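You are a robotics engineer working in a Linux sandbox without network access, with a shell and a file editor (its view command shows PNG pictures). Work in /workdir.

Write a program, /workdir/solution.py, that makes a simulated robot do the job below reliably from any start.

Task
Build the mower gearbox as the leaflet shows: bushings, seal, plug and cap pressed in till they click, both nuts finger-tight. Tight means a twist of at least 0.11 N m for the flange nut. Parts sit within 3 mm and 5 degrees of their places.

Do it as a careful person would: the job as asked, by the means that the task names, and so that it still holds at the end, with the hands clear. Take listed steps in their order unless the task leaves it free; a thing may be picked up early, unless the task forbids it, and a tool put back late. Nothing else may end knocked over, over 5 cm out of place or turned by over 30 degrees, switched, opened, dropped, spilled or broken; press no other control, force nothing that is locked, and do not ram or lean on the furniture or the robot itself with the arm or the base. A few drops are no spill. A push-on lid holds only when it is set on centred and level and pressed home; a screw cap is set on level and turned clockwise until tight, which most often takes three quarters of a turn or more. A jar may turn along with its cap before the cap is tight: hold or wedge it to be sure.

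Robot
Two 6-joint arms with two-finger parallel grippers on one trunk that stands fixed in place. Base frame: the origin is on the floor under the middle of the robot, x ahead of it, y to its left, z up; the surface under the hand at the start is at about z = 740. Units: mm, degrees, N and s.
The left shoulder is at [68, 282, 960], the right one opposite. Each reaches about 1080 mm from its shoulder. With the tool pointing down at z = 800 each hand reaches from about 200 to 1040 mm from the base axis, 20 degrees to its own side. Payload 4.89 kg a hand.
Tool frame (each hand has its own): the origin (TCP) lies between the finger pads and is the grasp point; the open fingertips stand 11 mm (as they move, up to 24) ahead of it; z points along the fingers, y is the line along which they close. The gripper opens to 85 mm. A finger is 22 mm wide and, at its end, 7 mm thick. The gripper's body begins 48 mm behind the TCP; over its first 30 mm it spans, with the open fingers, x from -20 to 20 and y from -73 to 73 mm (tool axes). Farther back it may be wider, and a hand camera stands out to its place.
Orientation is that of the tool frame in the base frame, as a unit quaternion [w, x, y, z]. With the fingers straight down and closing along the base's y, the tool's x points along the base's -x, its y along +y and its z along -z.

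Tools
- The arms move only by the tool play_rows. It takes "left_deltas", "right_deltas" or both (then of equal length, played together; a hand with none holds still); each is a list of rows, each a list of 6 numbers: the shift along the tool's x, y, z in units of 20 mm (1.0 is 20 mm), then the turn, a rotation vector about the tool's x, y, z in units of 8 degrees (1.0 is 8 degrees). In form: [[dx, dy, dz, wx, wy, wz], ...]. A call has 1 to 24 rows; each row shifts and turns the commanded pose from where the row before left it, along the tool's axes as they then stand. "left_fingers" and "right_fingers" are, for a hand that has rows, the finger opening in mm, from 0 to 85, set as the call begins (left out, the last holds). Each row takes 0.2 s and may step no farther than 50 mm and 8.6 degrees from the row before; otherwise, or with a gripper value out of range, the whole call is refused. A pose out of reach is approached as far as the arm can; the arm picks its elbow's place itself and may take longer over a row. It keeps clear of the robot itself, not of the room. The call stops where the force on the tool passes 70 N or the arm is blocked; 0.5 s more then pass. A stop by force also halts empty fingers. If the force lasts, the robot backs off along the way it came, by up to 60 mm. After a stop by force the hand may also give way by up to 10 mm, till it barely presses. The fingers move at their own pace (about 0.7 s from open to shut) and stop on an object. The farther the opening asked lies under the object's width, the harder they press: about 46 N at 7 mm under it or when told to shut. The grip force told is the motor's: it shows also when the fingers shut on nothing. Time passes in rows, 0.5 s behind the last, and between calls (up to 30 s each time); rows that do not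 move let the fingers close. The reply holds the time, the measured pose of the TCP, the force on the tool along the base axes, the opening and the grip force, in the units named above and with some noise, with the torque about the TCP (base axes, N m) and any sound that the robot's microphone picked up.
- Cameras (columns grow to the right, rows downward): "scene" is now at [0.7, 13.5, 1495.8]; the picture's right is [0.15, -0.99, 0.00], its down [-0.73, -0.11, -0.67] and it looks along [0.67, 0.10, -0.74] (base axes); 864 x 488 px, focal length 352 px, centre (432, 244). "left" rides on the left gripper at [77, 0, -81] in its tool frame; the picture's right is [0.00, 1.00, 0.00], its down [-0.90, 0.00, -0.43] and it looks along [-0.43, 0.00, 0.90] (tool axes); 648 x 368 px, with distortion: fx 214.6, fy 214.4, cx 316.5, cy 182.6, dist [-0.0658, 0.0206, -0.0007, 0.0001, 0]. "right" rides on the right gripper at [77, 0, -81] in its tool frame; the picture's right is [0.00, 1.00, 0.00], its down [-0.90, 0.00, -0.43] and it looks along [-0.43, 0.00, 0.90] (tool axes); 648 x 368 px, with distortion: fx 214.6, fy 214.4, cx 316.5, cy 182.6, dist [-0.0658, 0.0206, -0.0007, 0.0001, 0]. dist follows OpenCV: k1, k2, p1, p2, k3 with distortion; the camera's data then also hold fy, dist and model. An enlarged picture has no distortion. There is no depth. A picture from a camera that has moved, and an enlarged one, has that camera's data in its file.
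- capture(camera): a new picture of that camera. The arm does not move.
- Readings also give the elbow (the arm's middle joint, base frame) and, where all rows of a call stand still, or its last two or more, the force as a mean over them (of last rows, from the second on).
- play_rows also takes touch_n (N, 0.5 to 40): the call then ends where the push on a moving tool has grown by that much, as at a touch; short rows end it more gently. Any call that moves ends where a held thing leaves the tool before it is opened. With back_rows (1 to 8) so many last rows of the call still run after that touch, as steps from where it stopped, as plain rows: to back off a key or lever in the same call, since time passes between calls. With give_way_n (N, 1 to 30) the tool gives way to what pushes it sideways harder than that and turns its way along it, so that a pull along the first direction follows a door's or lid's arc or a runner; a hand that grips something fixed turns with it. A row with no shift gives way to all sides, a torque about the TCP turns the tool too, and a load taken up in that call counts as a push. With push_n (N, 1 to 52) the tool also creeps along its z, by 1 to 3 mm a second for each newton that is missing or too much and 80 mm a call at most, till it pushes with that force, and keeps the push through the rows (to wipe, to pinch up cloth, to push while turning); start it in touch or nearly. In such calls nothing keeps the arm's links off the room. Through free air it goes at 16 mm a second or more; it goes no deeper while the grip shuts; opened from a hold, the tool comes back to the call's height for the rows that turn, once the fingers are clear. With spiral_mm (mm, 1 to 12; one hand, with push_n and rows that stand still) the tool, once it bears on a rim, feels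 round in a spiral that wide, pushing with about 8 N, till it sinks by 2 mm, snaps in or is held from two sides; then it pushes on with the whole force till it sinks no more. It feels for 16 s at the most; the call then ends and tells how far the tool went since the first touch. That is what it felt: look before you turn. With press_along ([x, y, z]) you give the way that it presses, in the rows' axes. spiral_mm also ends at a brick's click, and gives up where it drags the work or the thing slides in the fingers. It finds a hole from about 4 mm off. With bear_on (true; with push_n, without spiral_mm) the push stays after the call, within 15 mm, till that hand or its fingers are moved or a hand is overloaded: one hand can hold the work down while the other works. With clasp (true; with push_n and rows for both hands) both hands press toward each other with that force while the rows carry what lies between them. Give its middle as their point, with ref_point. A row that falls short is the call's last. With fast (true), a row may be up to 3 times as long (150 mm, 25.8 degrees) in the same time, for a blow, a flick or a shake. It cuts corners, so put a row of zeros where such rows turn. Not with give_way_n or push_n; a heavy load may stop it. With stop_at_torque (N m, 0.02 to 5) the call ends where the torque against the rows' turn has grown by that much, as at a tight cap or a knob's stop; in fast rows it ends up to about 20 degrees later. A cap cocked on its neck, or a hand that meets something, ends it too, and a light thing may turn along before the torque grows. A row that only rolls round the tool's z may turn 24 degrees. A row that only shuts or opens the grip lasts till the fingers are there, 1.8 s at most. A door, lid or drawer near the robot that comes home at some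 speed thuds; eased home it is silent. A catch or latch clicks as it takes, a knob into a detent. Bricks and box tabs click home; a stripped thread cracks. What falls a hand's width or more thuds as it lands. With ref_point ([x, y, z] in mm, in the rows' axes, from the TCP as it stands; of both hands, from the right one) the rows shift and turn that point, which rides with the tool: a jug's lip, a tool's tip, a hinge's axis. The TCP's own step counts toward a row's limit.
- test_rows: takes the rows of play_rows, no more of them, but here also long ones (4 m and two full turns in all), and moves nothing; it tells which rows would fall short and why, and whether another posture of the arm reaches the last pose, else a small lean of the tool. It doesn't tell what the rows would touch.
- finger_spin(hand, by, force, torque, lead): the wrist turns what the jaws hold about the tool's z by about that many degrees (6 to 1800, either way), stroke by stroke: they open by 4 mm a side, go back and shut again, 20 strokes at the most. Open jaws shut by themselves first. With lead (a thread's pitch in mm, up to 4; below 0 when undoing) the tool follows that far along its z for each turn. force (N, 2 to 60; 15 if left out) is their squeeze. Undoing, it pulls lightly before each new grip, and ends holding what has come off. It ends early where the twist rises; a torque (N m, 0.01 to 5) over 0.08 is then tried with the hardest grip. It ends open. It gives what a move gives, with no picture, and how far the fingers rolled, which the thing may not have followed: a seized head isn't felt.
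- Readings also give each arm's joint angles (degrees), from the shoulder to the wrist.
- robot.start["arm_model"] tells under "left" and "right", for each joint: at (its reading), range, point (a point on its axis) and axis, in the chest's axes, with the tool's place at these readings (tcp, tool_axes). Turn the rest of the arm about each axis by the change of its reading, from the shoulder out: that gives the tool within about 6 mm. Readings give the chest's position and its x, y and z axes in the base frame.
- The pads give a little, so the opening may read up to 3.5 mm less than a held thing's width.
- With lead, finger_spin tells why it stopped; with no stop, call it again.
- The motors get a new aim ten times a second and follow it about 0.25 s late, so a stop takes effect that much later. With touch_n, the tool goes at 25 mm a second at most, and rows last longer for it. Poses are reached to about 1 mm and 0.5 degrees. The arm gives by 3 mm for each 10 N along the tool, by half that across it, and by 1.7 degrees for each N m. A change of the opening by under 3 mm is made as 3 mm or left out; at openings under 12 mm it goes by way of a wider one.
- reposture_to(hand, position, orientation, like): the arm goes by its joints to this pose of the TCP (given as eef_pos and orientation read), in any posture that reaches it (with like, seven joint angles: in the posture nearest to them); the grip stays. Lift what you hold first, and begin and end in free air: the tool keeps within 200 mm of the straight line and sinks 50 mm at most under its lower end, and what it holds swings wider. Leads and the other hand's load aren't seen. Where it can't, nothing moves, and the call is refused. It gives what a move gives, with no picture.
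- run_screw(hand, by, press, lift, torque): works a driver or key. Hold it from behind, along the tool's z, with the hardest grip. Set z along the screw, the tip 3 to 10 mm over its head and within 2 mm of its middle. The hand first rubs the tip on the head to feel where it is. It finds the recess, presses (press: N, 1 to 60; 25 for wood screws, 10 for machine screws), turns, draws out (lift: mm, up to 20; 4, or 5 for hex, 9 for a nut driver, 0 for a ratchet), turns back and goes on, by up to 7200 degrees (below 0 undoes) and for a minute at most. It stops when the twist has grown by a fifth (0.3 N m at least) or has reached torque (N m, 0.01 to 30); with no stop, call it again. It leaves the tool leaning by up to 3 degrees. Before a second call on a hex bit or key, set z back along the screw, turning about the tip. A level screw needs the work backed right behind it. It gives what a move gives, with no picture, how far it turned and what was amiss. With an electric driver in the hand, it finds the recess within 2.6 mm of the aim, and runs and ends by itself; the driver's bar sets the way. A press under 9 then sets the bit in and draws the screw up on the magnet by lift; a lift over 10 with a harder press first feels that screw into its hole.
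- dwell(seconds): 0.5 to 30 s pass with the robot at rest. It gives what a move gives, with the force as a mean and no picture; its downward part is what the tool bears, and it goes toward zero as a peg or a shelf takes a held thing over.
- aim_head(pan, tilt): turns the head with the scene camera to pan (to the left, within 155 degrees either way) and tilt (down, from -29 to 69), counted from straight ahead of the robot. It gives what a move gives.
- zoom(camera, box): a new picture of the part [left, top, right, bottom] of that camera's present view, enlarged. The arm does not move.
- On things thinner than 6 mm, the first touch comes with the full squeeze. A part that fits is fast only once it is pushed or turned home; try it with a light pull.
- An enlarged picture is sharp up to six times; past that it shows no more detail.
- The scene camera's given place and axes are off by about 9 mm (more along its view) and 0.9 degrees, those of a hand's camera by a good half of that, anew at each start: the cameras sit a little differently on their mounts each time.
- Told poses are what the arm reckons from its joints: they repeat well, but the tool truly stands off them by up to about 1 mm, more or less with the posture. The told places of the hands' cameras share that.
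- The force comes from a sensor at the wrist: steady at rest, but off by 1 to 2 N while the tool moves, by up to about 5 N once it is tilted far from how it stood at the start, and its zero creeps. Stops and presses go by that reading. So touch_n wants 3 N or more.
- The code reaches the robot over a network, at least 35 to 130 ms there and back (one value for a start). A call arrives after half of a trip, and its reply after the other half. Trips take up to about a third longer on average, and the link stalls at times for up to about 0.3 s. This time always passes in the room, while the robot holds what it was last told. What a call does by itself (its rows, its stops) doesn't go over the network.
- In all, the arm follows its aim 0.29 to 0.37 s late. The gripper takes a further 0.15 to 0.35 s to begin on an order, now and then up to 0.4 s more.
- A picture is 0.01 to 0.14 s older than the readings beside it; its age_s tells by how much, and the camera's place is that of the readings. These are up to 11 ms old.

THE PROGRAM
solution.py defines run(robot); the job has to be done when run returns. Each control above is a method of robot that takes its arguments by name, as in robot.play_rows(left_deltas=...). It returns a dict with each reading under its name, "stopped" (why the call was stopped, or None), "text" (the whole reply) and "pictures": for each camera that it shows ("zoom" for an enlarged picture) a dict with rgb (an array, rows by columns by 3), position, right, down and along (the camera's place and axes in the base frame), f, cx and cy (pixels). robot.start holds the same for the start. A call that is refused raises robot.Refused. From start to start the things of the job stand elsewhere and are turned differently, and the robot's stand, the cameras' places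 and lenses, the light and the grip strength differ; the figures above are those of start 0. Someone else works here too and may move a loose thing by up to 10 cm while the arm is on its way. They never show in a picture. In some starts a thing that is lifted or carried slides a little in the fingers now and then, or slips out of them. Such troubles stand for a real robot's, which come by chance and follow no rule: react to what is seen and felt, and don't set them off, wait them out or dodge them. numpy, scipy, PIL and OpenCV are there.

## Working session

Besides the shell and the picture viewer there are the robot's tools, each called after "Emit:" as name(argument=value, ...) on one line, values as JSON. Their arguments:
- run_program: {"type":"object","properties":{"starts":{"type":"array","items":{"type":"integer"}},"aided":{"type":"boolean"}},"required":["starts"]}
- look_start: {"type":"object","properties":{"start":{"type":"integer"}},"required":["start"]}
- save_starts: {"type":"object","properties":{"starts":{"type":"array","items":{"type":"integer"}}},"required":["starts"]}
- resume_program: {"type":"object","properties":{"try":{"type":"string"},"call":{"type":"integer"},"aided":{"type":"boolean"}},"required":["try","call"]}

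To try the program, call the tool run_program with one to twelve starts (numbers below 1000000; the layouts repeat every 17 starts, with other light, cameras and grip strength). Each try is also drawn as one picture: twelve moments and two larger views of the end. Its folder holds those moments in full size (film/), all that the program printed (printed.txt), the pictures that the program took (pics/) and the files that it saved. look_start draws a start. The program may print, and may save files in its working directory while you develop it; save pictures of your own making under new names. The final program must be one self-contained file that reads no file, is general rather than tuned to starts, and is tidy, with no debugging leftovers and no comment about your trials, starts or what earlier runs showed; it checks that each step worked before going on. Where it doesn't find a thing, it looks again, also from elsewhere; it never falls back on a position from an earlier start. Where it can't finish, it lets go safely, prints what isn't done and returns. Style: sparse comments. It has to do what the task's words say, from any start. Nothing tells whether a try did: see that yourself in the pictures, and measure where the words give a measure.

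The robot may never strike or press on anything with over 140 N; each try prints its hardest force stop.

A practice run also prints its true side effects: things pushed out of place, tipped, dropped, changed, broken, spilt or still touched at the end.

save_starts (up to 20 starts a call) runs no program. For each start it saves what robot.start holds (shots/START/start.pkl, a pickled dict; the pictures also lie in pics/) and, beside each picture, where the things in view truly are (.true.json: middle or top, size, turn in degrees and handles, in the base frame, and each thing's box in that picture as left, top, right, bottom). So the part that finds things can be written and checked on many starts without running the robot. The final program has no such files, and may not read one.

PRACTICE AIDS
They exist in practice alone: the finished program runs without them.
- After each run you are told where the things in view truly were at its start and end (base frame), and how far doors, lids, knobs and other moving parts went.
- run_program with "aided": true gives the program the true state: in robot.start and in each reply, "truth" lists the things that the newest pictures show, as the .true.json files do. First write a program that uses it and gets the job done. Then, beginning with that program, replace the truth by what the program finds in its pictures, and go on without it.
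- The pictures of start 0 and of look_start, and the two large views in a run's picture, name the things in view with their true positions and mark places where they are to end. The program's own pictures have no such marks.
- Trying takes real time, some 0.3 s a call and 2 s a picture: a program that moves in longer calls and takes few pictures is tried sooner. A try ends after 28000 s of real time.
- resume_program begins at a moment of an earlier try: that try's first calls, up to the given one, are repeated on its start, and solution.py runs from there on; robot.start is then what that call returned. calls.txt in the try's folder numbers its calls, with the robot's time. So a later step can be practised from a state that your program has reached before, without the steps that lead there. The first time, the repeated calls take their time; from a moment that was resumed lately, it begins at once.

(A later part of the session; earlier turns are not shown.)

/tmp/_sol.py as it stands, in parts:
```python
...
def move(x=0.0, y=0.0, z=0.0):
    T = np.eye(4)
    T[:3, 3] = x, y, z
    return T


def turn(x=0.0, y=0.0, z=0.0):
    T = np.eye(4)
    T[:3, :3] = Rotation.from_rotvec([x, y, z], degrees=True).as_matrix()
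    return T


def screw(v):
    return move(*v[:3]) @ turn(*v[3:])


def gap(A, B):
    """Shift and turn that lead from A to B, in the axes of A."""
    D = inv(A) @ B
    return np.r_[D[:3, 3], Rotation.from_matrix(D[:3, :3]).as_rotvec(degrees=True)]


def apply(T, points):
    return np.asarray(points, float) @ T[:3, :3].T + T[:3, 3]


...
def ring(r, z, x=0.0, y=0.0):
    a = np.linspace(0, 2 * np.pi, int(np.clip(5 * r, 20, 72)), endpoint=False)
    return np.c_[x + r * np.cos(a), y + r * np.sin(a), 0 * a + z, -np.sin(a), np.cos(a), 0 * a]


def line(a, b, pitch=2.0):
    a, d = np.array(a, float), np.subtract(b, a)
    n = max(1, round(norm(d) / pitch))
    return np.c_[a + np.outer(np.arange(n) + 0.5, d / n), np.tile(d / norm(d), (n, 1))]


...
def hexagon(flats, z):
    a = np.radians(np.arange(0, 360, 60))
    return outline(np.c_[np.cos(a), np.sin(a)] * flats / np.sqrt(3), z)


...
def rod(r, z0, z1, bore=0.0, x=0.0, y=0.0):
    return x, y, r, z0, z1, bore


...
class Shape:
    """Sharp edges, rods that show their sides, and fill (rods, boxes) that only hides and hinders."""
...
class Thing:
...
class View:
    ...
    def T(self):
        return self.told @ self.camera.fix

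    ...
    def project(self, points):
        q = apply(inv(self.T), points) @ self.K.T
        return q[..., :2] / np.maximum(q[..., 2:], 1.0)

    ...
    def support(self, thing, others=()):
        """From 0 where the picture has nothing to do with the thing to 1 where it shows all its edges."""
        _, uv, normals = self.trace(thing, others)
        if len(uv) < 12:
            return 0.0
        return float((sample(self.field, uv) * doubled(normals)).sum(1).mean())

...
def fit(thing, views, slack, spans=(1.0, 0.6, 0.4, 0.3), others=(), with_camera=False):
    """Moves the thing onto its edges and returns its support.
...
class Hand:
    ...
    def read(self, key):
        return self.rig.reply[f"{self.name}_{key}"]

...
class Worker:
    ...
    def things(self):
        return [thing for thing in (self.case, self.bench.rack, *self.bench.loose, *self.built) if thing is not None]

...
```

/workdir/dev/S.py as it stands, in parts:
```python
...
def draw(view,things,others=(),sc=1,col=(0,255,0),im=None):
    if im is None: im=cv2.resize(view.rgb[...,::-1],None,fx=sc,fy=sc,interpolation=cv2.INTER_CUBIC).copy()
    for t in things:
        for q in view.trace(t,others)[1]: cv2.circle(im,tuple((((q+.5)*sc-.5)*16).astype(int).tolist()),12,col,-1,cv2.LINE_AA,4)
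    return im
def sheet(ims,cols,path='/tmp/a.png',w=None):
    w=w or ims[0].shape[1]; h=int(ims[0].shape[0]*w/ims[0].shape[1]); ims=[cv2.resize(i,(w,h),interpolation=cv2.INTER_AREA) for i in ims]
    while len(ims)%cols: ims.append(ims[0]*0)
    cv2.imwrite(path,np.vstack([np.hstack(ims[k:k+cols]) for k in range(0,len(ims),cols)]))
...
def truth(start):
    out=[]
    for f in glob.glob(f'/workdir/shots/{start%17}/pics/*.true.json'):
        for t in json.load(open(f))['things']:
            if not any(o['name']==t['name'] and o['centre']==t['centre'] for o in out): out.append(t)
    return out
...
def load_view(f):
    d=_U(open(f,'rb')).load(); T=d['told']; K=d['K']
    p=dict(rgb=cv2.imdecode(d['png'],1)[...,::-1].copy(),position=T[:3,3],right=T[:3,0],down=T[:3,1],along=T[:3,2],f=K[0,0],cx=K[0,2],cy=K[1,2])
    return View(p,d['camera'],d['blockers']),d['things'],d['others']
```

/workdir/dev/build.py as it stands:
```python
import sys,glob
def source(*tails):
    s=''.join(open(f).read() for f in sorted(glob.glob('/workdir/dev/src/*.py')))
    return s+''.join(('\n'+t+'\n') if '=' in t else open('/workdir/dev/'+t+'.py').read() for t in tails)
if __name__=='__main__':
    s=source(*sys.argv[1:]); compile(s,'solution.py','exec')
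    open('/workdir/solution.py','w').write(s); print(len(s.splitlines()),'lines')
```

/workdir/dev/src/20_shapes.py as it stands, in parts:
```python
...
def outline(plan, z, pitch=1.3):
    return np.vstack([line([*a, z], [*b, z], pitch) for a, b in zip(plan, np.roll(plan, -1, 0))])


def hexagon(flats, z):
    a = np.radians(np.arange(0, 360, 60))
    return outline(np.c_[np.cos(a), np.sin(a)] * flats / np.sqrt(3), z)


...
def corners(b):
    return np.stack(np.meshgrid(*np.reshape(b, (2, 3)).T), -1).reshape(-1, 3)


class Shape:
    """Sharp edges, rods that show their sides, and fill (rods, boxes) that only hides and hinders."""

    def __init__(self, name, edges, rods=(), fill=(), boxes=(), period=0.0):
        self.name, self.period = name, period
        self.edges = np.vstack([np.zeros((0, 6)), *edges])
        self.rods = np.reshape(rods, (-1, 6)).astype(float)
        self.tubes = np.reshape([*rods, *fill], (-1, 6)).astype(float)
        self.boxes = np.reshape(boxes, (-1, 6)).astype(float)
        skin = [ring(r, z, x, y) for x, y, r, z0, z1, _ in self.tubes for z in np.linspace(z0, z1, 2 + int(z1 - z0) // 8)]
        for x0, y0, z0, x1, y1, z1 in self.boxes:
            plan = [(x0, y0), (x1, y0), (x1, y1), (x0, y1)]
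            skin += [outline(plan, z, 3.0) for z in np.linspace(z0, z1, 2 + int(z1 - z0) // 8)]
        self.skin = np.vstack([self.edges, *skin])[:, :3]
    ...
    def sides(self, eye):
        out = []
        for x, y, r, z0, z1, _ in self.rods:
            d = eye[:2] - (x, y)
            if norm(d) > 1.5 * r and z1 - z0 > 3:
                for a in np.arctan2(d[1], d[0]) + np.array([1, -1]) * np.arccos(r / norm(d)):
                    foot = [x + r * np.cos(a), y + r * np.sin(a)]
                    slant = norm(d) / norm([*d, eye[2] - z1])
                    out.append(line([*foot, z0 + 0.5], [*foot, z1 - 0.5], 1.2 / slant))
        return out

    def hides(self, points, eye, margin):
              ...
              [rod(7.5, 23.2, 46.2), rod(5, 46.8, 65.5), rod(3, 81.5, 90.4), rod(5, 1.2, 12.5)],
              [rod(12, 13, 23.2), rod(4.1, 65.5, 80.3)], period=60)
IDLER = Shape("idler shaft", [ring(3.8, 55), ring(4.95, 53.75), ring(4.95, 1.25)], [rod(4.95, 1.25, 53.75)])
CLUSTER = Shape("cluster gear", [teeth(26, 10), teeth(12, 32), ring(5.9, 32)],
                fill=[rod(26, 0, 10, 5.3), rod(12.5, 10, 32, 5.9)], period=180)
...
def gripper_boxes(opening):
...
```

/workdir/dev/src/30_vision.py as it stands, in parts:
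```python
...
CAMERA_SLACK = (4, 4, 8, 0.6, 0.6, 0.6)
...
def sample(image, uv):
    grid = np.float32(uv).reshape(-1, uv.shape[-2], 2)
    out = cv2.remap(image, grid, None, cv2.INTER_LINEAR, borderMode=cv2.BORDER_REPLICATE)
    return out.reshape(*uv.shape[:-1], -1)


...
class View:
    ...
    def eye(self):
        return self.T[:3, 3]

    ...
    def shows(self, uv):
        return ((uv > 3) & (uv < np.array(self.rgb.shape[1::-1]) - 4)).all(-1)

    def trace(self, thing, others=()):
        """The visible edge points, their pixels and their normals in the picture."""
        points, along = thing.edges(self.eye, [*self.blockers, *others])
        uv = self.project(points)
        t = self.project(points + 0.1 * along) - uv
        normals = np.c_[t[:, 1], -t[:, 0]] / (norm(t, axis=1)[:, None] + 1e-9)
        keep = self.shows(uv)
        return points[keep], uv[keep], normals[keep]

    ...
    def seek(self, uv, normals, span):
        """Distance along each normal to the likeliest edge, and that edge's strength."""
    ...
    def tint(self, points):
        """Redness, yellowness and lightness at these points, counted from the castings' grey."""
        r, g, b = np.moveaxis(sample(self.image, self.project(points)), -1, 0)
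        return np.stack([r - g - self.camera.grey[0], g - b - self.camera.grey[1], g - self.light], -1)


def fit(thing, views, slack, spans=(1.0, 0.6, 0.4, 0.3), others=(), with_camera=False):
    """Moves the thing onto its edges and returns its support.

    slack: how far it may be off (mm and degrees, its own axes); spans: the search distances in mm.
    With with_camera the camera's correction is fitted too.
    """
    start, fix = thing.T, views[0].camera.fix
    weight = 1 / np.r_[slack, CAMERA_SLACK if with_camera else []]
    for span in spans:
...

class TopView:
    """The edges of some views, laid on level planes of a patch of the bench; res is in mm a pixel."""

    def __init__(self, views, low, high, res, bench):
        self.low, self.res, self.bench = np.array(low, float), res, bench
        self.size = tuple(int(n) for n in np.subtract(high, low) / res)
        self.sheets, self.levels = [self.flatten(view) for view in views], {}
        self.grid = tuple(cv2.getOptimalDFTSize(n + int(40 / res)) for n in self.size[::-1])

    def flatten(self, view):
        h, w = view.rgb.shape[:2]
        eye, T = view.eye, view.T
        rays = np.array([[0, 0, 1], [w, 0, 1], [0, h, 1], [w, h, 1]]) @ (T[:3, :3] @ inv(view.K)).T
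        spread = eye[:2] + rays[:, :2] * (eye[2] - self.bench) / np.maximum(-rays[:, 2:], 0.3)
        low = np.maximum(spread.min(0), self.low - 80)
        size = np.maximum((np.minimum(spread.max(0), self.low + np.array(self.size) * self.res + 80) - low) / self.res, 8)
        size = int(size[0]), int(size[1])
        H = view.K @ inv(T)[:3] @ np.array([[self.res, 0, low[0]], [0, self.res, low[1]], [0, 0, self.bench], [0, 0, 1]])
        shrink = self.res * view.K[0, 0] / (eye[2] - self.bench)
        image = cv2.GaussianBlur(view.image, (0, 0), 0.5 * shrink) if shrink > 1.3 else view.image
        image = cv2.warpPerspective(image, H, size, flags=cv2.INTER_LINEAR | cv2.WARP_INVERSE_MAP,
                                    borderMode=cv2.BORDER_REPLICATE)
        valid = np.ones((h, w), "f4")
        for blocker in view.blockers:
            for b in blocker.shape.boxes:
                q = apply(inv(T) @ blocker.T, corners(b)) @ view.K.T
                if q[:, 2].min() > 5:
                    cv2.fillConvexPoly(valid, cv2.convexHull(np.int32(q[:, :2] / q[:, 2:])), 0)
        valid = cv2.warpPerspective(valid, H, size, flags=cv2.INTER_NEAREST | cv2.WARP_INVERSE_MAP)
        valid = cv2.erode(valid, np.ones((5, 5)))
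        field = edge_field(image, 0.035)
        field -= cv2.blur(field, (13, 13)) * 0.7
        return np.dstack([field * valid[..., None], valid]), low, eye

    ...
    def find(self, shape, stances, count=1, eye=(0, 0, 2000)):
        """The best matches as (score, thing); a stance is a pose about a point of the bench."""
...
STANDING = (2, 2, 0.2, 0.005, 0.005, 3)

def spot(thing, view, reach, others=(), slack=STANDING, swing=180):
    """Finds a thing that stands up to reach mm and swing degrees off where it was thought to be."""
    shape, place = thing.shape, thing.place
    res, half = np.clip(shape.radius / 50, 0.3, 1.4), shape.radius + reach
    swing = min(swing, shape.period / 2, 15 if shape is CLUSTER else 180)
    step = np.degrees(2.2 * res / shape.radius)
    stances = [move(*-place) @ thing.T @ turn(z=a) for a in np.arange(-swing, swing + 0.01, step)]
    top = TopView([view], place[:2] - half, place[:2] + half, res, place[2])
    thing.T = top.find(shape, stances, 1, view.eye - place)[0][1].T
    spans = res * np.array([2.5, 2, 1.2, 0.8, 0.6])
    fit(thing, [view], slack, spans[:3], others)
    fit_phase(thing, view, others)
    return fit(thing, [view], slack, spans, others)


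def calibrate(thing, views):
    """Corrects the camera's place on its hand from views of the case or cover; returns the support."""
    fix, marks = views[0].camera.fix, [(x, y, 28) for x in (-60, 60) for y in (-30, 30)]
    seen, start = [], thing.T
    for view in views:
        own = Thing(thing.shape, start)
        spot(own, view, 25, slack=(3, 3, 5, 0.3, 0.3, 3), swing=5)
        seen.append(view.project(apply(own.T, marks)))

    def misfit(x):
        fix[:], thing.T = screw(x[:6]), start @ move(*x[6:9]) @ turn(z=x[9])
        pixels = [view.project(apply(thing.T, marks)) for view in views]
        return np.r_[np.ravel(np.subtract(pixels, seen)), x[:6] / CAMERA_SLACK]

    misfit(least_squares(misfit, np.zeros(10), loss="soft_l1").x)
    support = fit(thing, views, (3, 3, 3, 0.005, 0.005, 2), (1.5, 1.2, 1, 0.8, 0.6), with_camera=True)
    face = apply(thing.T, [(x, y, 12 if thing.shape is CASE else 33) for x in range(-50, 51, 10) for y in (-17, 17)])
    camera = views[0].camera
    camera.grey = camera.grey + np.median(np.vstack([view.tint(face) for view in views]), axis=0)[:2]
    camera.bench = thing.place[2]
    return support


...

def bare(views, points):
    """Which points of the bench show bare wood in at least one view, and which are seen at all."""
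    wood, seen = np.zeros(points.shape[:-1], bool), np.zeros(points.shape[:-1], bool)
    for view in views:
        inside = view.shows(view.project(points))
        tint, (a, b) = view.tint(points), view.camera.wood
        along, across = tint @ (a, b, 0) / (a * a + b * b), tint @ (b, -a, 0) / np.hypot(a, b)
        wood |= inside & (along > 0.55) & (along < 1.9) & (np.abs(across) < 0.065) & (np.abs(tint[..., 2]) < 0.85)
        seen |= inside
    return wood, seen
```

```bash
cd /workdir && for r in 015 016 017; do echo "--- $r"; cut -c1-520 runs/${r}_start7/log.txt | grep -v " view " | grep -v -E "^#[0-9]+ t=[0-9.]+ r=[0-9]+  (left|right)=[0-9]+ \[[^]]*\] F\[[^]]*\] w[0-9.]+ $" | grep -v -E "^      (case|over|plan|inspect)"; done | head -90; grep finger_spin runs/014_start7/log.txt | cut -c1-400
```

```text
--- 015
=== state 12 at call 234
#236 t=583.8 r=19  left=16 left_fingers=34.0 [905.5, 128.6, 908.6] F[0.6, 0.6, 0.3] w33.9 
#239 t=589.0 r=32  left=2 left_fingers=6.0 [843.2, 145.4, 771.9] F[0.9, 0.1, 1.2] w15.9 
      gripped 15.90 36.80 [ 0.74 -0.14  1.04] [-0.06  0.56 -0.41 -0.11  0.01 -0.07]
      load 0.64 [-0.68  0.39 -0.    0.    0.   -0.  ] 0.69 [ 0.05  0.14 -1.   -0.18 -0.21  0.  ] hold [ 0.8   0.18 33.41] [0.9 0.5 0.1]
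#244 t=597.6 r=66  touch_n=8 left=8 [638.1, 79.9, 834.8] F[0.9, -0.2, 2.2] w15.9 stopped in row 7 (left hand): TOUCH
      lower 2.35 [0.0, 0.14, -0.01] [ 0.09 -0.1  -2.35 -0.04  0.16  0.15]
#245 t=599.4 r=77  left=2 left_fingers=24.9 [638.1, 79.9, 834.7] F[0.7, 0.2, 0.7] w24.4 
#247 t=602.4 r=84  left=2 left_fingers=0.0 [638.7, 80.4, 848.4] F[0.7, 0.2, 0.5] w0.0 
#248 t=603.8 r=93  touch_n=4 left=6 [638.9, 80.3, 843.1] F[0.7, 0.6, 1.2] w0.0 stopped in row 4 (left hand): TOUCH
      lower 2.66 [-0.1, 0.08, 0.0] [-0.22  0.39 -2.66 -0.15  0.17  0.15]
#249 t=607.0 r=122  push_n=50 left=12 [639.2, 80.1, 841.3] F[-7.3, 4.1, 49.8] w0.0 heard: snap
      press 0.86 [0.1, 0.35, -0.01] [-0.38  0.71 -0.86 -0.8   0.22  0.15]
      verify 0.82 [ 0.42  0.08  0.3   0.01 -0.03 14.85] 15.00
=== state 13 at call 253
#255 t=618.2 r=161  right=14 right_fingers=42.2 [639.1, -33.5, 896.7] F[0.2, -0.1, -0.3] w42.0 
#258 t=624.0 r=177  right=2 right_fingers=14.2 [574.2, -70.0, 764.4] F[0.6, 0.1, -0.1] w20.0 
      gripped 20.00 25.10 [ 0.61 -0.03  0.12] [-0.48  0.27 -0.53  0.03 -0.11  0.09]
#259 t=625.5 r=181  right=2 right_fingers=42.2 [574.2, -70.0, 764.4] F[0.8, 0.1, 0.3] w42.3 
      TROUBLE the oil seal was not gripped
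--- 016
=== state 12 at call 234
#236 t=583.8 r=15  left=16 left_fingers=34.0 [905.4, 128.3, 908.7] F[0.6, 0.8, -0.2] w33.9 
#239 t=589.0 r=26  left=2 left_fingers=6.0 [843.5, 145.5, 772.0] F[0.8, 0.4, 0.6] w15.9 
      gripped 15.90 37.20 [0.83 0.16 0.76] [-0.6   0.87 -0.51 -0.14 -0.21 -0.07]
      load 0.64 [-0.02  0.19 -0.    0.    0.   -0.  ] 0.66 [ 0.4  -0.05 -0.67 -0.4   0.12  0.  ] hold [ 0.79  0.16 33.51] [0.7 0.6 0.5]
#244 t=597.5 r=54  touch_n=8 left=8 [638.4, 79.9, 834.8] F[1.0, 0.5, 1.5] w15.9 stopped in row 6 (left hand): TOUCH
      lower 1.96 [-0.08, 0.14, -0.01] [ 0.16  0.17 -1.96  0.05 -0.03  0.2 ]
#245 t=599.5 r=63  left=2 left_fingers=24.9 [638.4, 79.9, 834.8] F[1.1, 0.1, 0.8] w24.4 
#247 t=602.6 r=69  left=2 left_fingers=0.0 [637.7, 80.7, 848.3] F[0.5, 0.4, 0.2] w0.0 
#248 t=604.1 r=77  touch_n=4 left=6 [639.2, 80.2, 842.9] F[1.2, -0.2, 1.3] w0.0 stopped in row 4 (left hand): TOUCH
      lower 2.17 [0.01, 0.14, -0.03] [-0.1   0.68 -2.17  0.17  0.15  0.2 ]
#249 t=607.3 r=106  push_n=50 left=12 [640.0, 80.1, 841.2] F[-7.0, 3.7, 49.8] w0.0 heard: snap
      press 0.47 [0.14, 0.29, -0.07] [-0.09  1.49 -0.47 -0.39  0.27  0.36]
      verify 0.80 [ 0.46  0.02  0.24  0.01  0.   14.8 ] 15.00
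=== state 13 at call 253
#255 t=618.5 r=148  right=14 right_fingers=42.2 [639.1, -32.6, 896.0] F[0.2, -0.3, 0.0] w42.0 
#258 t=623.4 r=164  right=2 right_fingers=20.7 [574.4, -70.4, 764.5] F[0.1, 0.1, -0.1] w22.3 
      gripped 22.30 5.30 [0.16 0.08 0.1 ] [-0.47 -0.42 -0.63 -0.25  0.05  0.09]
      load 0.77 [ 0.57  0.16 -0.    0.   -0.   -0.  ] 0.78 [ 1.17  0.46 -0.8   0.11 -0.98 -0.  ] hold [-0.13 -0.15 26.18] [ 0.4  0.4 -0.4]
#263 t=631.2 r=209  touch_n=8 right=13 [634.3, 43.3, 846.0] F[0.5, 0.6, -0.2] w23.5 stopped in row 8 (right hand): TOUCH
      lower 11.95 [-0.09, 0.06, 0.0] [ -0.53  -0.17 -11.95   0.    -0.12   0.11]
#264 t=632.8 r=215  right=2 right_fingers=32.5 [633.9, 42.5, 847.3] F[0.0, 0.4, -0.1] w32.8 
#266 t=635.9 r=223  right=2 right_fingers=12.5 [633.9, 42.5, 858.2] F[0.3, 0.3, -0.7] w12.8 
#267 t=638.2 r=235  touch_n=4 right=10 [634.0, 42.5, 842.6] F[0.3, 0.0, 0.9] w12.8 stopped in row 8 (right hand): TOUCH
      lower 3.13 [0.02, 0.04, 0.01] [ 0.4   0.   -3.13 -0.25 -0.06  0.11]
#268 t=641.4 r=267  push_n=50 right=12 [633.8, 42.9, 841.3] F[-10.9, -7.6, 48.8] w13.3 heard: snap
      press 1.83 [-0.17, 0.67, 0.1] [ 0.03  0.26 -1.83  0.06 -0.25  0.04]
#269 t=643.0 r=282  right=4 [634.3, 43.1, 841.4] F[0.0, 0.2, 0.9] w11.9 stopped in row 3 (right hand): the held thing left the tool; the commanded pose is now the measured one
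      TROUBLE a move ended early: stopped in row 3 (right hand): the held thing left the tool; the commanded pose is now the measured one
--- 017
=== state 12 at call 234
#236 t=583.8 r=15  left=16 left_fingers=34.0 [905.8, 128.7, 908.8] F[0.6, 0.7, 0.0] w33.9 
#239 t=589.0 r=26  left=2 left_fingers=6.0 [842.4, 145.3, 772.0] F[1.1, 0.3, 1.0] w15.9 
      gripped 15.90 36.70 [0.92 0.09 0.85] [ 0.42  0.3  -0.5  -0.24 -0.08 -0.07]
      load 0.65 [-0.18  0.29 -0.    0.    0.    0.  ] 0.69 [ 0.37  0.09 -0.8  -0.14 -0.06  0.  ] hold [-0.12  0.19 33.5 ] [0.6 0.7 0.5]
#244 t=597.7 r=55  touch_n=8 left=8 [638.5, 80.9, 834.5] F[1.2, -0.1, 1.9] w15.9 stopped in row 7 (left hand): TOUCH
      lower 1.69 [-0.02, 0.15, -0.01] [ 0.41  0.1  -1.69 -0.17  0.03  0.18]
#245 t=599.7 r=63  left=2 left_fingers=24.9 [638.5, 80.9, 834.5] F[1.1, 0.3, 1.1] w24.4 
#247 t=602.8 r=69  left=2 left_fingers=0.0 [638.3, 81.1, 848.5] F[0.9, 0.4, 0.0] w0.0 
#248 t=604.2 r=76  touch_n=4 left=6 [638.2, 80.8, 842.9] F[1.1, -1.0, 1.9] w0.0 stopped in row 4 (left hand): TOUCH
      lower 2.19 [0.09, 0.16, -0.01] [ 0.44 -0.52 -2.19 -0.33 -0.14  0.18]
#249 t=607.4 r=101  push_n=50 left=12 [638.7, 80.4, 841.3] F[-10.6, 5.5, 49.0] w0.0 heard: snap
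      press 0.59 [0.12, 0.44, -0.01] [ 0.11  0.03 -0.59 -0.24  0.1   0.18]
#250 t=608.9 r=110  left=3 left_fingers=0.0 [638.9, 80.3, 847.8] F[0.6, 0.1, 0.3] w0.0 
      verify 0.85 [ 0.48  0.14 -0.    0.   -0.04 14.82] 15.00
=== state 13 at call 253
#255 t=618.7 r=131  right=14 right_fingers=42.2 [639.6, -32.8, 896.8] F[0.1, 0.0, -0.2] w42.0 
#258 t=624.6 r=144  right=2 right_fingers=21.7 [574.1, -70.2, 764.2] F[0.0, 0.2, -0.1] w24.9 stopped in row 2 (right hand): the held thing left the tool; the commanded pose is now the measured one
      gripped 24.90 1.10 [-0.18  0.14  0.09] [-0.33 -0.06 -0.37  0.14 -0.08 -0.02]
      load 0.79 [ 0.39  0.01 -0.   -0.    0.   -0.  ] 0.83 [ 1.27  0.53 -1.26  0.44 -0.96 -0.  ] hold [ 0.02 -0.19 25.92] [ 0.1 -0.1 -0.7]
#263 t=633.1 r=183  touch_n=8 right=13 [634.4, 43.5, 833.8] F[0.0, 0.6, -0.2] w23.5 stopped in row 12 (right hand): TOUCH
      lower 0.18 [-0.09, -0.01, 0.0] [-0.55 -0.75 -0.18  0.02  0.07  0.1 ]
#264 t=634.5 r=191  right=2 right_fingers=32.5 [634.4, 43.5, 833.9] F[-0.1, 0.7, -0.1] w31.9 
#266 t=637.4 r=198  right=2 right_fingers=12.5 [634.4, 43.7, 846.1] F[0.5, 0.6, -0.3] w11.9 
#267 t=638.8 r=206  touch_n=4 right=6 [634.6, 43.6, 842.6] F[0.1, 0.5, 0.4] w11.9 stopped in row 4 (right hand): TOUCH
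      lower 3.30 [-0.05, 0.03, 0.0] [-0.66 -0.69 -3.3   0.    0.    0.1 ]
#268 t=642.0 r=236  push_n=50 right=12 [635.0, 43.4, 841.2] F[-8.5, -6.2, 50.2] w13.3 heard: snap
      press 1.90 [-0.21, 0.55, 0.01] [-0.51 -1.11 -1.9   0.15 -0.17  0.02]
#269 t=643.3 r=247  right=3 right_fingers=25.0 [632.8, 42.7, 844.8] F[-0.1, -0.2, -0.5] w25.2 
      verify 0.95 [ -0.43  -0.18   0.58  -0.09   0.   149.9 ] 150.00
=== state 14 at call 272
#274 t=652.0 r=263  left=9 left_fingers=65.8 [691.5, 470.8, 900.6] F[-0.2, 0.5, 1.0] w66.1 
#277 t=657.2 r=273  left=2 left_fingers=37.8 [618.1, 452.7, 761.7] F[0.4, 0.1, 1.6] w47.6 
      gripped 47.60 36.70 [0.52 0.5  1.23] [ 0.34  0.54 -0.53  0.21  0.14  0.05]
      load 0.81 [-0.46  0.39 -0.   -0.    0.   -0.4 ] 0.82 [-0.4   0.34 -0.1  -0.09  0.02 -0.4 ] hold [ 0.19  0.17 23.09] [0.9 0.4 0.1]
#282 t=665.2 r=298  touch_n=8 left=14 [644.5, 118.4, 843.2] F[0.2, 0.5, 2.0] w47.6 stopped in row 9 (left hand): TOUCH
      lower 12.98 [-0.07, 0.09, 0.01] [ -0.68  -0.57 -12.98  -0.15   0.01   0.02]
#283 t=682.5 r=449  push_n=12 spiral_mm=3 left=12 [644.8, 117.6, 842.7] F[2.3, 5.1, 6.7] w46.4 the left tool went since the first touch: [0.5, -0.7, -0.6]
#213 t=389.1 r=334 finger_spin hand=left by=1800 force=20 torque=0.2 lead=1.2 [667.7, 153.1, 840.8] F[1.0, -0.2, 0.9] w0.0 fingers rolled: 60.0 | strokes: 1 | stopped: the grip shut on nothing
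#228 t=481.3 r=782 finger_spin hand=right by=1800 force=20 torque=0.2 lead=1.2 [600.9, 0.5, 828.5] F[-0.1, -0.1, -0.2] w22.0 fingers rolled: 1110.0 | strokes: 7
#229 t=543.5 r=1120 finger_spin hand=right by=1800 force=20 torque=0.2 lead=1.2 [599.8, -0.1, 826.4] F[0.4, -0.3, -0.1] w22.0 fingers rolled: 900.0 | strokes: 6
#230 t=568.6 r=1315 finger_spin hand=right by=1800 force=20 torque=0.2 lead=1.2 [600.6, 0.2, 825.9] F[0.1, 0.2, -0.2] w22.0 fingers rolled: 128.0 | strokes: 3 | stopped: the twist at the wrist rose to the torque asked for
```

```bash
cd /workdir && cat > /tmp/t8.py <<'E'
exec(open('/workdir/dev/S.py').read())
for t in truth(7)+truth(0)[:0]: print(t['name'],t['size'],end='; ')
print()
def nut(f=13.5,h=12,b=4.4,R=8.75,z=1.8,z0=.4):
    a=np.radians(np.arange(0,360,60))
    return dict(hex=hexagon(f,h),bore=ring(b,h),flange=ring(R,z),foot=ring(R,z0),ribs=np.vstack([line((x,y,3.5),(x,y,11),1.3) for x,y in np.c_[np.cos(a),np.sin(a)]*(f+.1)/np.sqrt(3)]))
ims=[]
for f in ['014_start7/v/012_load','014_start7/v/016_load','014_start7/v/019_verify']:
    v,th,ot=load_view('runs/'+f+'.pkl'); t=th[0]
    for par in (dict(),dict(f=13.9,R=8.9,z=1.7,z0=0.3,b=4.5)):
        e=nut(**par); sh=Shape('n',e.values(),fill=[rod(6.9,1.8,12,4.4),rod(8.75,0,1.8,4.4)],period=60)
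        u=Thing(sh,t.T); q=fit(u,[v],(2,2,3,.005,.005,3),(1.5,1.2,.8,.5,.3,.3),[o for o in ot if o is not t])
        print(f,'%.2f'%q,gap(t.T,u.T))
        im=draw(v,[u],sc=3); c=v.project(u.middle)*3; x,y=np.int32(c); ims.append(im[max(y-330,0):max(y-330,0)+660,x-330:x+330])
sheet(ims,3,w=640)
# hex phase
a=np.radians(np.arange(0,360,60))
ribs=np.vstack([line((x,y,67),(x,y,78.5),1.0) for x,y in np.c_[np.cos(a),np.sin(a)]*8/np.sqrt(3)])
for f in ['013_start7/v/012_load','013_start7/v/015_verify']:
    v,th,ot=load_view('runs/'+f+'.pkl'); t=th[0]; fit(t,[v],(1.5,1.5,1.5,1,1,3),(2,1.5,1.2,.8,.5,.3))
    for nm,ed in (('ribs',[ribs]),('top',[hexagon(7.95,80.3)]),('both',[ribs,hexagon(7.95,80.3)])):
        sh=Shape('h',ed,fill=[rod(4.1,65.5,80.3),rod(3,80.3,91)],period=60)
        print(f[-10:],nm,np.array([v.support(Thing(sh,t.T@turn(z=k))) for k in range(-30,30,5)]))
E
python3 /tmp/t8.py
```

```text
gear case [175.0, 76.0, 71.0]; input shaft [27.0, 27.0, 91.0]; idler shaft [10.0, 10.0, 55.0]; cluster gear [55.0, 55.0, 32.0]; output gear [55.0, 55.0, 88.0]; dowel pin [10.0, 10.0, 21.0]; dowel pin [10.0, 10.0, 21.0]; gear cover [175.0, 76.0, 45.0]; drive pulley [48.0, 48.0, 15.0]; bronze bushing [22.0, 22.0, 12.0]; bronze bushing [22.0, 22.0, 12.0]; bronze bushing [22.0, 22.0, 12.0]; flange nut [18.0, 18.0, 12.0]; flange nut [18.0, 18.0, 12.0]; oil seal [24.0, 24.0, 8.0]; vent plug [16.0, 16.0, 18.0]; 
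014_start7/v/012_load 0.75 [ 0.25 -0.51 -0.81 -0.   -0.    0.67]
014_start7/v/012_load 0.76 [ 1.01 -1.78 -2.93  0.    0.    1.01]
014_start7/v/016_load 0.79 [-0.69 -0.14  1.11 -0.    0.    1.59]
014_start7/v/016_load 0.76 [ 0.47 -0.25 -0.59  0.    0.    0.79]
014_start7/v/019_verify 0.60 [ 0.18 -0.02  1.19  0.   -0.    0.56]
014_start7/v/019_verify 0.58 [-0.32  0.1  -0.91  0.    0.    2.86]
v/012_load ribs [0.29 0.31 0.4  0.37 0.29 0.26 0.41 0.59 0.63 0.6  0.55 0.46]
v/012_load top [-0.03  0.05  0.03 -0.08 -0.05 -0.1  -0.06 -0.09 -0.07 -0.01  0.09  0.03]
v/012_load both [0.2  0.24 0.28 0.25 0.19 0.16 0.28 0.41 0.44 0.43 0.42 0.35]
015_verify ribs [0.76 0.46 0.27 0.29 0.23 0.27 0.1  0.12 0.07 0.12 0.17 0.41]
015_verify top [0.54 0.42 0.38 0.33 0.22 0.18 0.2  0.22 0.14 0.33 0.42 0.47]
015_verify both [0.7  0.45 0.3  0.3  0.23 0.24 0.13 0.14 0.09 0.17 0.23 0.43]
```

View /tmp/a.png

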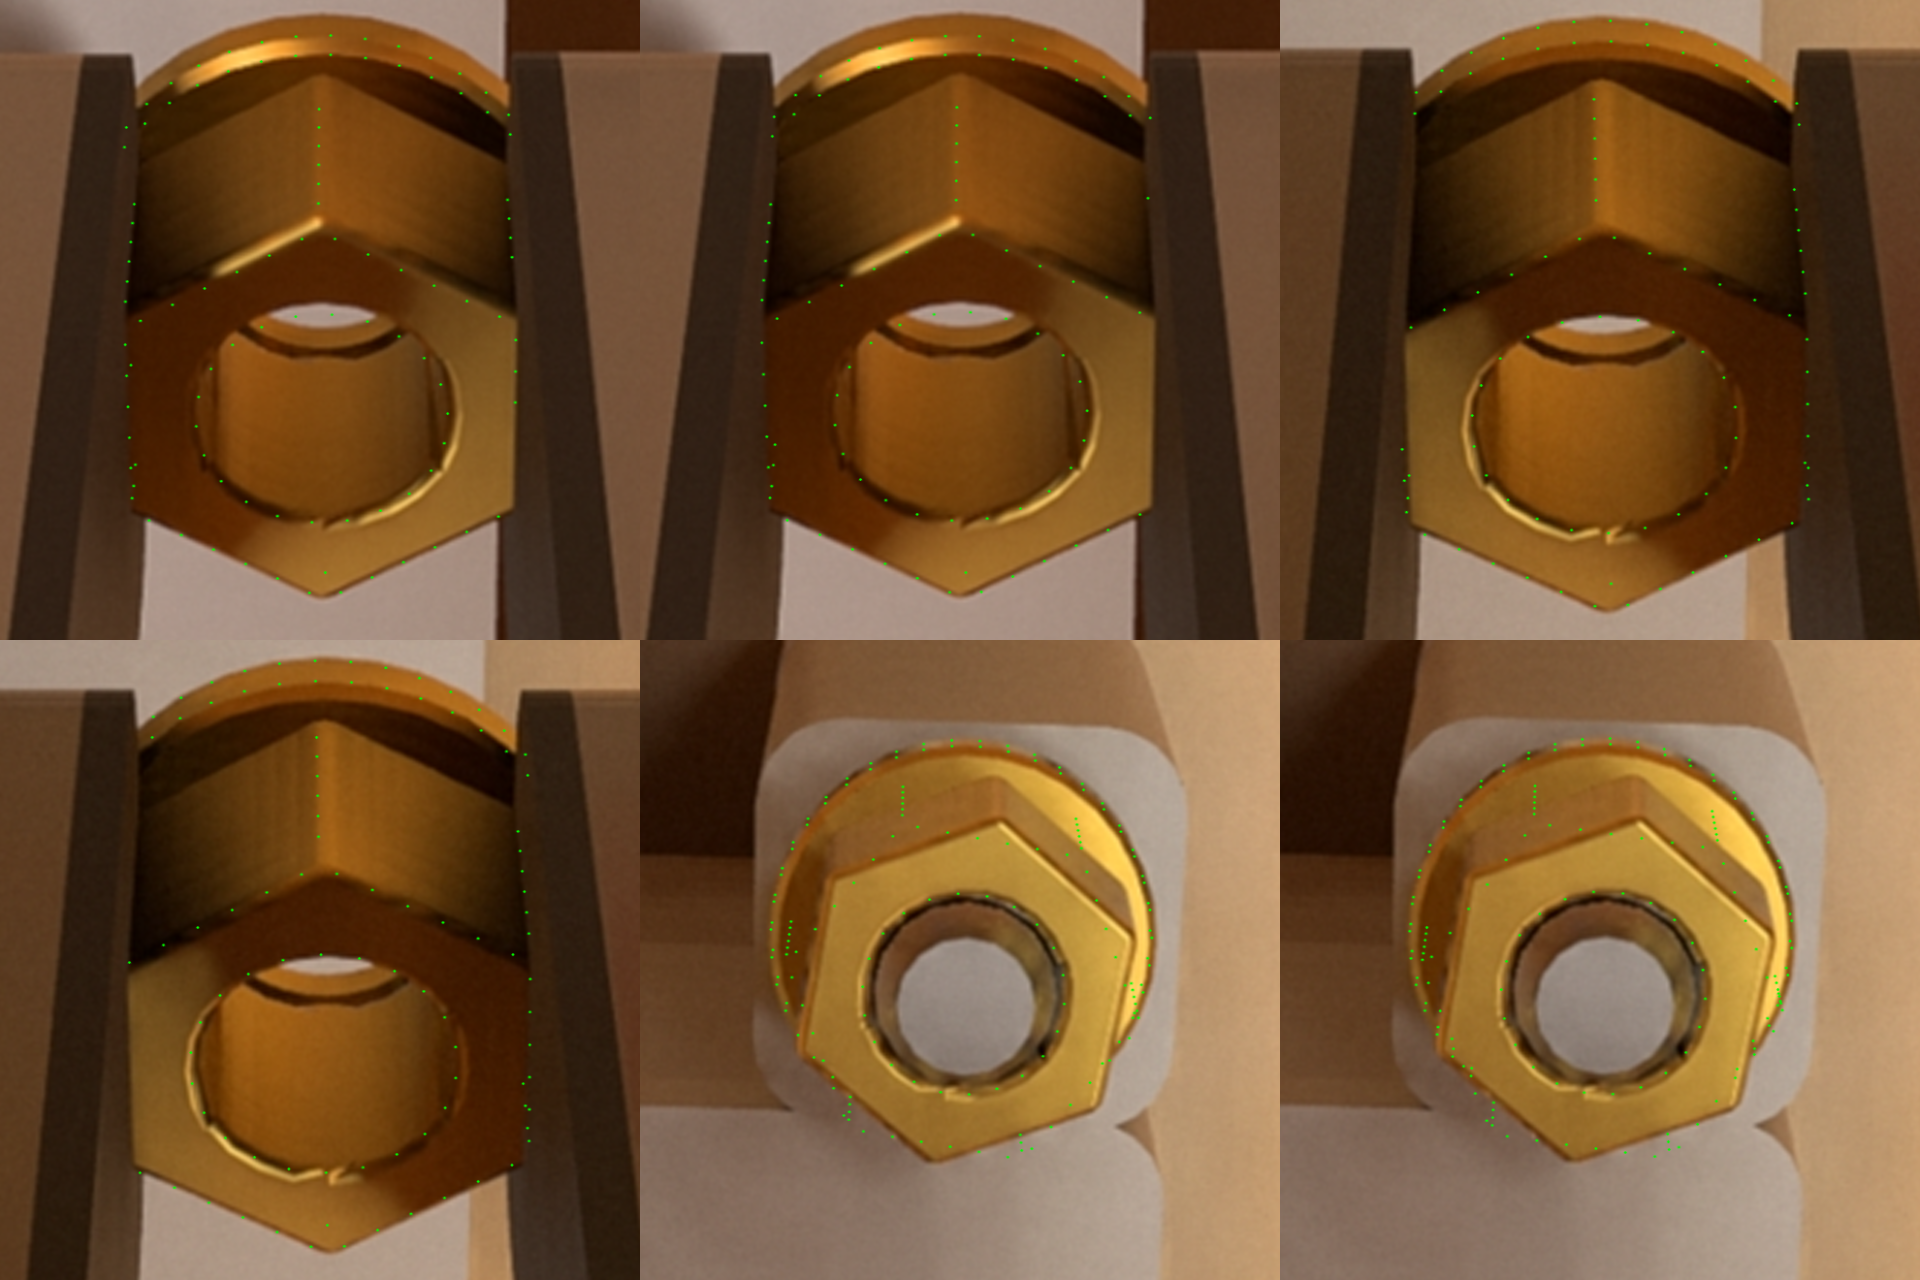

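```bash
cd /workdir/dev && cp -r src /workdir/dev/src_draft && python3 - <<'E'
import re
p='src/20_shapes.py'; s=open(p).read()
s=s.replace('''def hexagon(flats, z):
    a = np.radians(np.arange(0, 360, 60))
    return outline(np.c_[np.cos(a), np.sin(a)] * flats / np.sqrt(3), z)
''','''def hexagon(flats):
    a = np.radians(np.arange(0, 360, 60))
    return np.c_[np.cos(a), np.sin(a)] * flats / np.sqrt(3)
''')
s=re.sub(r'hexagon\(([\d.]+), ([\d.]+)\)',r'outline(hexagon(\1), \2)',s)
s=s.replace('''    """Sharp edges, rods that show their sides, and fill (rods, boxes) that only hides and hinders."""

    def __init__(self, name, edges, rods=(), fill=(), boxes=(), period=0.0):
        self.name, self.period = name, period
''','''    """Level edges, upright ribs, rods that show their sides, and fill and boxes that only hide and hinder."""

    def __init__(self, name, edges, rods=(), fill=(), boxes=(), period=0.0, ribs=()):
        self.name, self.period, self.ribs = name, period, ribs
''')
s=s.replace('''        out = []
        for x, y, r, z0, z1, _ in self.rods:
            d = eye[:2] - (x, y)
            if norm(d) > 1.5 * r and z1 - z0 > 3:
                for a in np.arctan2(d[1], d[0]) + np.array([1, -1]) * np.arccos(r / norm(d)):
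                    foot = [x + r * np.cos(a), y + r * np.sin(a)]
                    slant = norm(d) / norm([*d, eye[2] - z1])
                    out.append(line([*foot, z0 + 0.5], [*foot, z1 - 0.5], 1.2 / slant))
        return out
''','''        ribs = list(self.ribs)
        for x, y, r, z0, z1, _ in self.rods:
            d = eye[:2] - (x, y)
            if norm(d) > 1.5 * r and z1 - z0 > 3:
                angles = np.arctan2(d[1], d[0]) + np.array([1, -1]) * np.arccos(r / norm(d))
                ribs += [(x + r * np.cos(a), y + r * np.sin(a), z0 + 0.5, z1 - 0.5, 1.2) for a in angles]
        return [line((x, y, z0), (x, y, z1), pitch * norm(eye - (x, y, z1)) / norm(eye[:2] - (x, y)))
                for x, y, z0, z1, pitch in ribs]

    def solids(self):
        """The corner points of each convex piece."""
        tubes = [np.vstack([ring(r, z0, x, y), ring(r, z1, x, y)])[:, :3] for x, y, r, z0, z1, _ in self.tubes]
        return tubes + [corners(b) for b in self.boxes]
''')
s=s.replace('''[rod(12, 13, 23.2), rod(4.1, 65.5, 80.3)], period=60)''','''[rod(12, 13, 23.2), rod(4.1, 65.5, 80.3)], period=60, ribs=[(*p, 67, 78.5, 0.4) for p in hexagon(8)])''')
s=s.replace('''[outline(hexagon(13.5), 12), ring(4.4, 12), ring(8.75, 1.8)]''','''[outline(hexagon(13.7), 11.9), ring(4.5, 12), ring(8.8, 1.6), ring(8.8, 0.3)]''')
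s+='''

def fingers_at(T, opening):
    return Thing(Shape("fingers", [], boxes=gripper_boxes(opening + 1.2)[3:]), T)
''' if False else ''
open(p,'w').write(s)

p='src/30_vision.py'; s=open(p).read()
s=s.replace('''    def trace(self, thing, others=()):''','''    def uncovered(self, things=()):
        """A mask of the picture without the blockers and these things."""
        mask = np.ones(self.rgb.shape[:2], "u1")
        for thing in [*self.blockers, *things]:
            for solid in thing.shape.solids():
                q = apply(inv(self.T) @ thing.T, solid) @ self.K.T
                if q[:, 2].min() > 5:
                    cv2.fillConvexPoly(mask, cv2.convexHull(np.int32(q[:, :2] / q[:, 2:])), 0)
        return cv2.erode(mask, np.ones((5, 5)))

    def trace(self, thing, others=()):''')
s=s.replace('''        valid = np.ones((h, w), "f4")
        for blocker in view.blockers:
            for b in blocker.shape.boxes:
                q = apply(inv(T) @ blocker.T, corners(b)) @ view.K.T
                if q[:, 2].min() > 5:
                    cv2.fillConvexPoly(valid, cv2.convexHull(np.int32(q[:, :2] / q[:, 2:])), 0)
        valid = cv2.warpPerspective(valid, H, size, flags=cv2.INTER_NEAREST | cv2.WARP_INVERSE_MAP)
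        valid = cv2.erode(valid, np.ones((5, 5)))
''','''        valid = cv2.warpPerspective(view.uncovered(), H, size, flags=cv2.INTER_NEAREST | cv2.WARP_INVERSE_MAP)
        valid = np.float32(cv2.erode(valid, np.ones((5, 5))))
''')
a=s.index('def fit(thing'); b=s.index('class TopView')
s=s[:a]+'''def fit(thing, views, slack, spans=(1.0, 0.6, 0.4, 0.3), others=(), frame=np.eye(4), with_camera=False):
    """Moves the thing onto its edges and returns its support.

    slack: how far it may be off (mm and degrees) in the frame, which is given in its own axes;
    spans: the search distances in mm. With with_camera the camera's correction is fitted too.
    """
    start, fix = thing.T @ frame, views[0].camera.fix
    weight = 1 / np.r_[slack, CAMERA_SLACK if with_camera else []]
    for span in spans:
        rows, shifts, trust, scales = [], [], [], []
        for view in views:
            points, uv, normals = view.trace(thing, others)
            if len(uv) < 8:
                continue
            T = view.T
            q = apply(inv(T), points)
            scale = view.K[0, 0] / q[:, 2]
            reach = max(span * np.median(scale), 2.0)
            shift, strength = view.seek(uv, normals, reach)
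            pull = np.c_[normals, -(normals * q[:, :2]).sum(1) / q[:, 2]] * scale[:, None] @ T[:3, :3].T
            rows.append(np.hstack([
                sign * np.c_[pull @ F[:3, :3], np.radians(np.cross(points - F[:3, 3], pull)) @ F[:3, :3]]
                for sign, F in [(1, thing.T @ frame), (-1, T)][:1 + with_camera]]))
            shifts.append(shift)
            trust.append(np.minimum(strength / 0.04, 1) ** 2 * (strength > 0.008))
            scales.append(np.full(len(uv), max(reach / 4, 0.5)))
        if not rows:
            return 0.0
        A, b, trust, scales = np.vstack(rows), *map(np.concatenate, (shifts, trust, scales))
        drift = np.r_[gap(start, thing.T @ frame), gap(np.eye(4), fix) if with_camera else []]
        step = np.zeros(len(weight))
        for ease in (3, 1.5, 1, 1):
            w = 0.3 * trust / (1 + ((b - A @ step) / (ease * scales)) ** 2)
            step = np.linalg.solve(A.T * w @ A + np.diag(weight ** 2), A.T * w @ b - weight ** 2 * drift)
        thing.T = thing.T @ frame @ screw(step[:6]) @ inv(frame)
        if with_camera:
            fix[:] = fix @ screw(step[6:])
    return float(np.mean([view.support(thing, others) for view in views]))


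def fit_best(thing, view, groups, slack, spans, others=(), frame=np.eye(4)):
    """Fits the thing from the likeliest pose of each group and keeps the best fit; returns its support."""
    tries = [max((Thing(thing.shape, T) for T in poses), key=lambda t: view.support(t, others)) for poses in groups]
    supports = [fit(t, [view], slack, spans, others, frame) for t in tries]
    thing.T = tries[int(np.argmax(supports))].T
    return max(supports)


def phases(thing):
    """Groups of poses that turn a toothed or six-sided thing about its axis."""
    period = thing.shape.period % 360
    angles = np.arange(-period / 2, period / 2, 40 / thing.shape.radius) if period else [0]
    return [[thing.T @ turn(z=a) for a in part] for part in np.array_split(angles, 4 if period else 1)]


'''+s[b:]
a=s.index('def spot('); b=s.index('def calibrate')
s=s[:a]+'''def spot(thing, view, reach, others=(), slack=STANDING, swing=180):
    """Finds a thing that stands up to reach mm and swing degrees off where it was thought to be."""
    shape, place = thing.shape, thing.place
    res, half = np.clip(shape.radius / 50, 0.3, 1.4), shape.radius + reach
    swing = min(swing, shape.period / 2, 15 if shape is CLUSTER else 180)
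    step = np.degrees(2.2 * res / shape.radius)
    stances = [move(*-place) @ thing.T @ turn(z=a) for a in np.arange(-swing, swing + 0.01, step)]
    top = TopView([view], place[:2] - half, place[:2] + half, res, place[2])
    thing.T = top.find(shape, stances, 1, view.eye - place)[0][1].T
    spans = res * np.array([2.5, 2, 1.2, 0.8, 0.6])
    fit(thing, [view], slack, spans[:3], others)
    return fit_best(thing, view, phases(thing), slack, spans, others)


def fit_ends(thing, view, slack=STANDING):
    """Decides which way round a bare casting or the rack stands."""
    return fit_best(thing, view, [[thing.T], [thing.T @ turn(z=180)]], slack, (2, 1.5, 1, 0.8))


'''+s[b:]
s=s.replace('''    misfit(least_squares(misfit, np.zeros(10), loss="soft_l1").x)
''','''    misfit(least_squares(misfit, np.zeros(10), loss="soft_l1").x)
    fit_ends(thing, views[2], (1, 1, 1, 0.005, 0.005, 1))
''')
a=s.index('def bare(')
s=s[:a]+'''def bare(views, points, things=()):
    """Which points of the bench show bare wood in at least one view, and which are seen past the things."""
    wood, seen = np.zeros(points.shape[:-1], bool), np.zeros(points.shape[:-1], bool)
    for view in views:
        uv = view.project(points)
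        inside = view.shows(uv) & (sample(view.uncovered(things), uv)[..., 0] > 0)
        tint, (a, b) = view.tint(points), view.camera.wood
        along, across = tint @ (a, b, 0) / (a * a + b * b), tint @ (b, -a, 0) / np.hypot(a, b)
        wood |= inside & (along > 0.55) & (along < 1.9) & (np.abs(across) < 0.065) & (np.abs(tint[..., 2]) < 0.85)
        seen |= inside
    return wood, seen
'''
open(p,'w').write(s)
E
grep -n "fit_phase\|best_of" src/*.py
```

```text
src/70_job.py:131:        fit_phase(thing, view, others)
```

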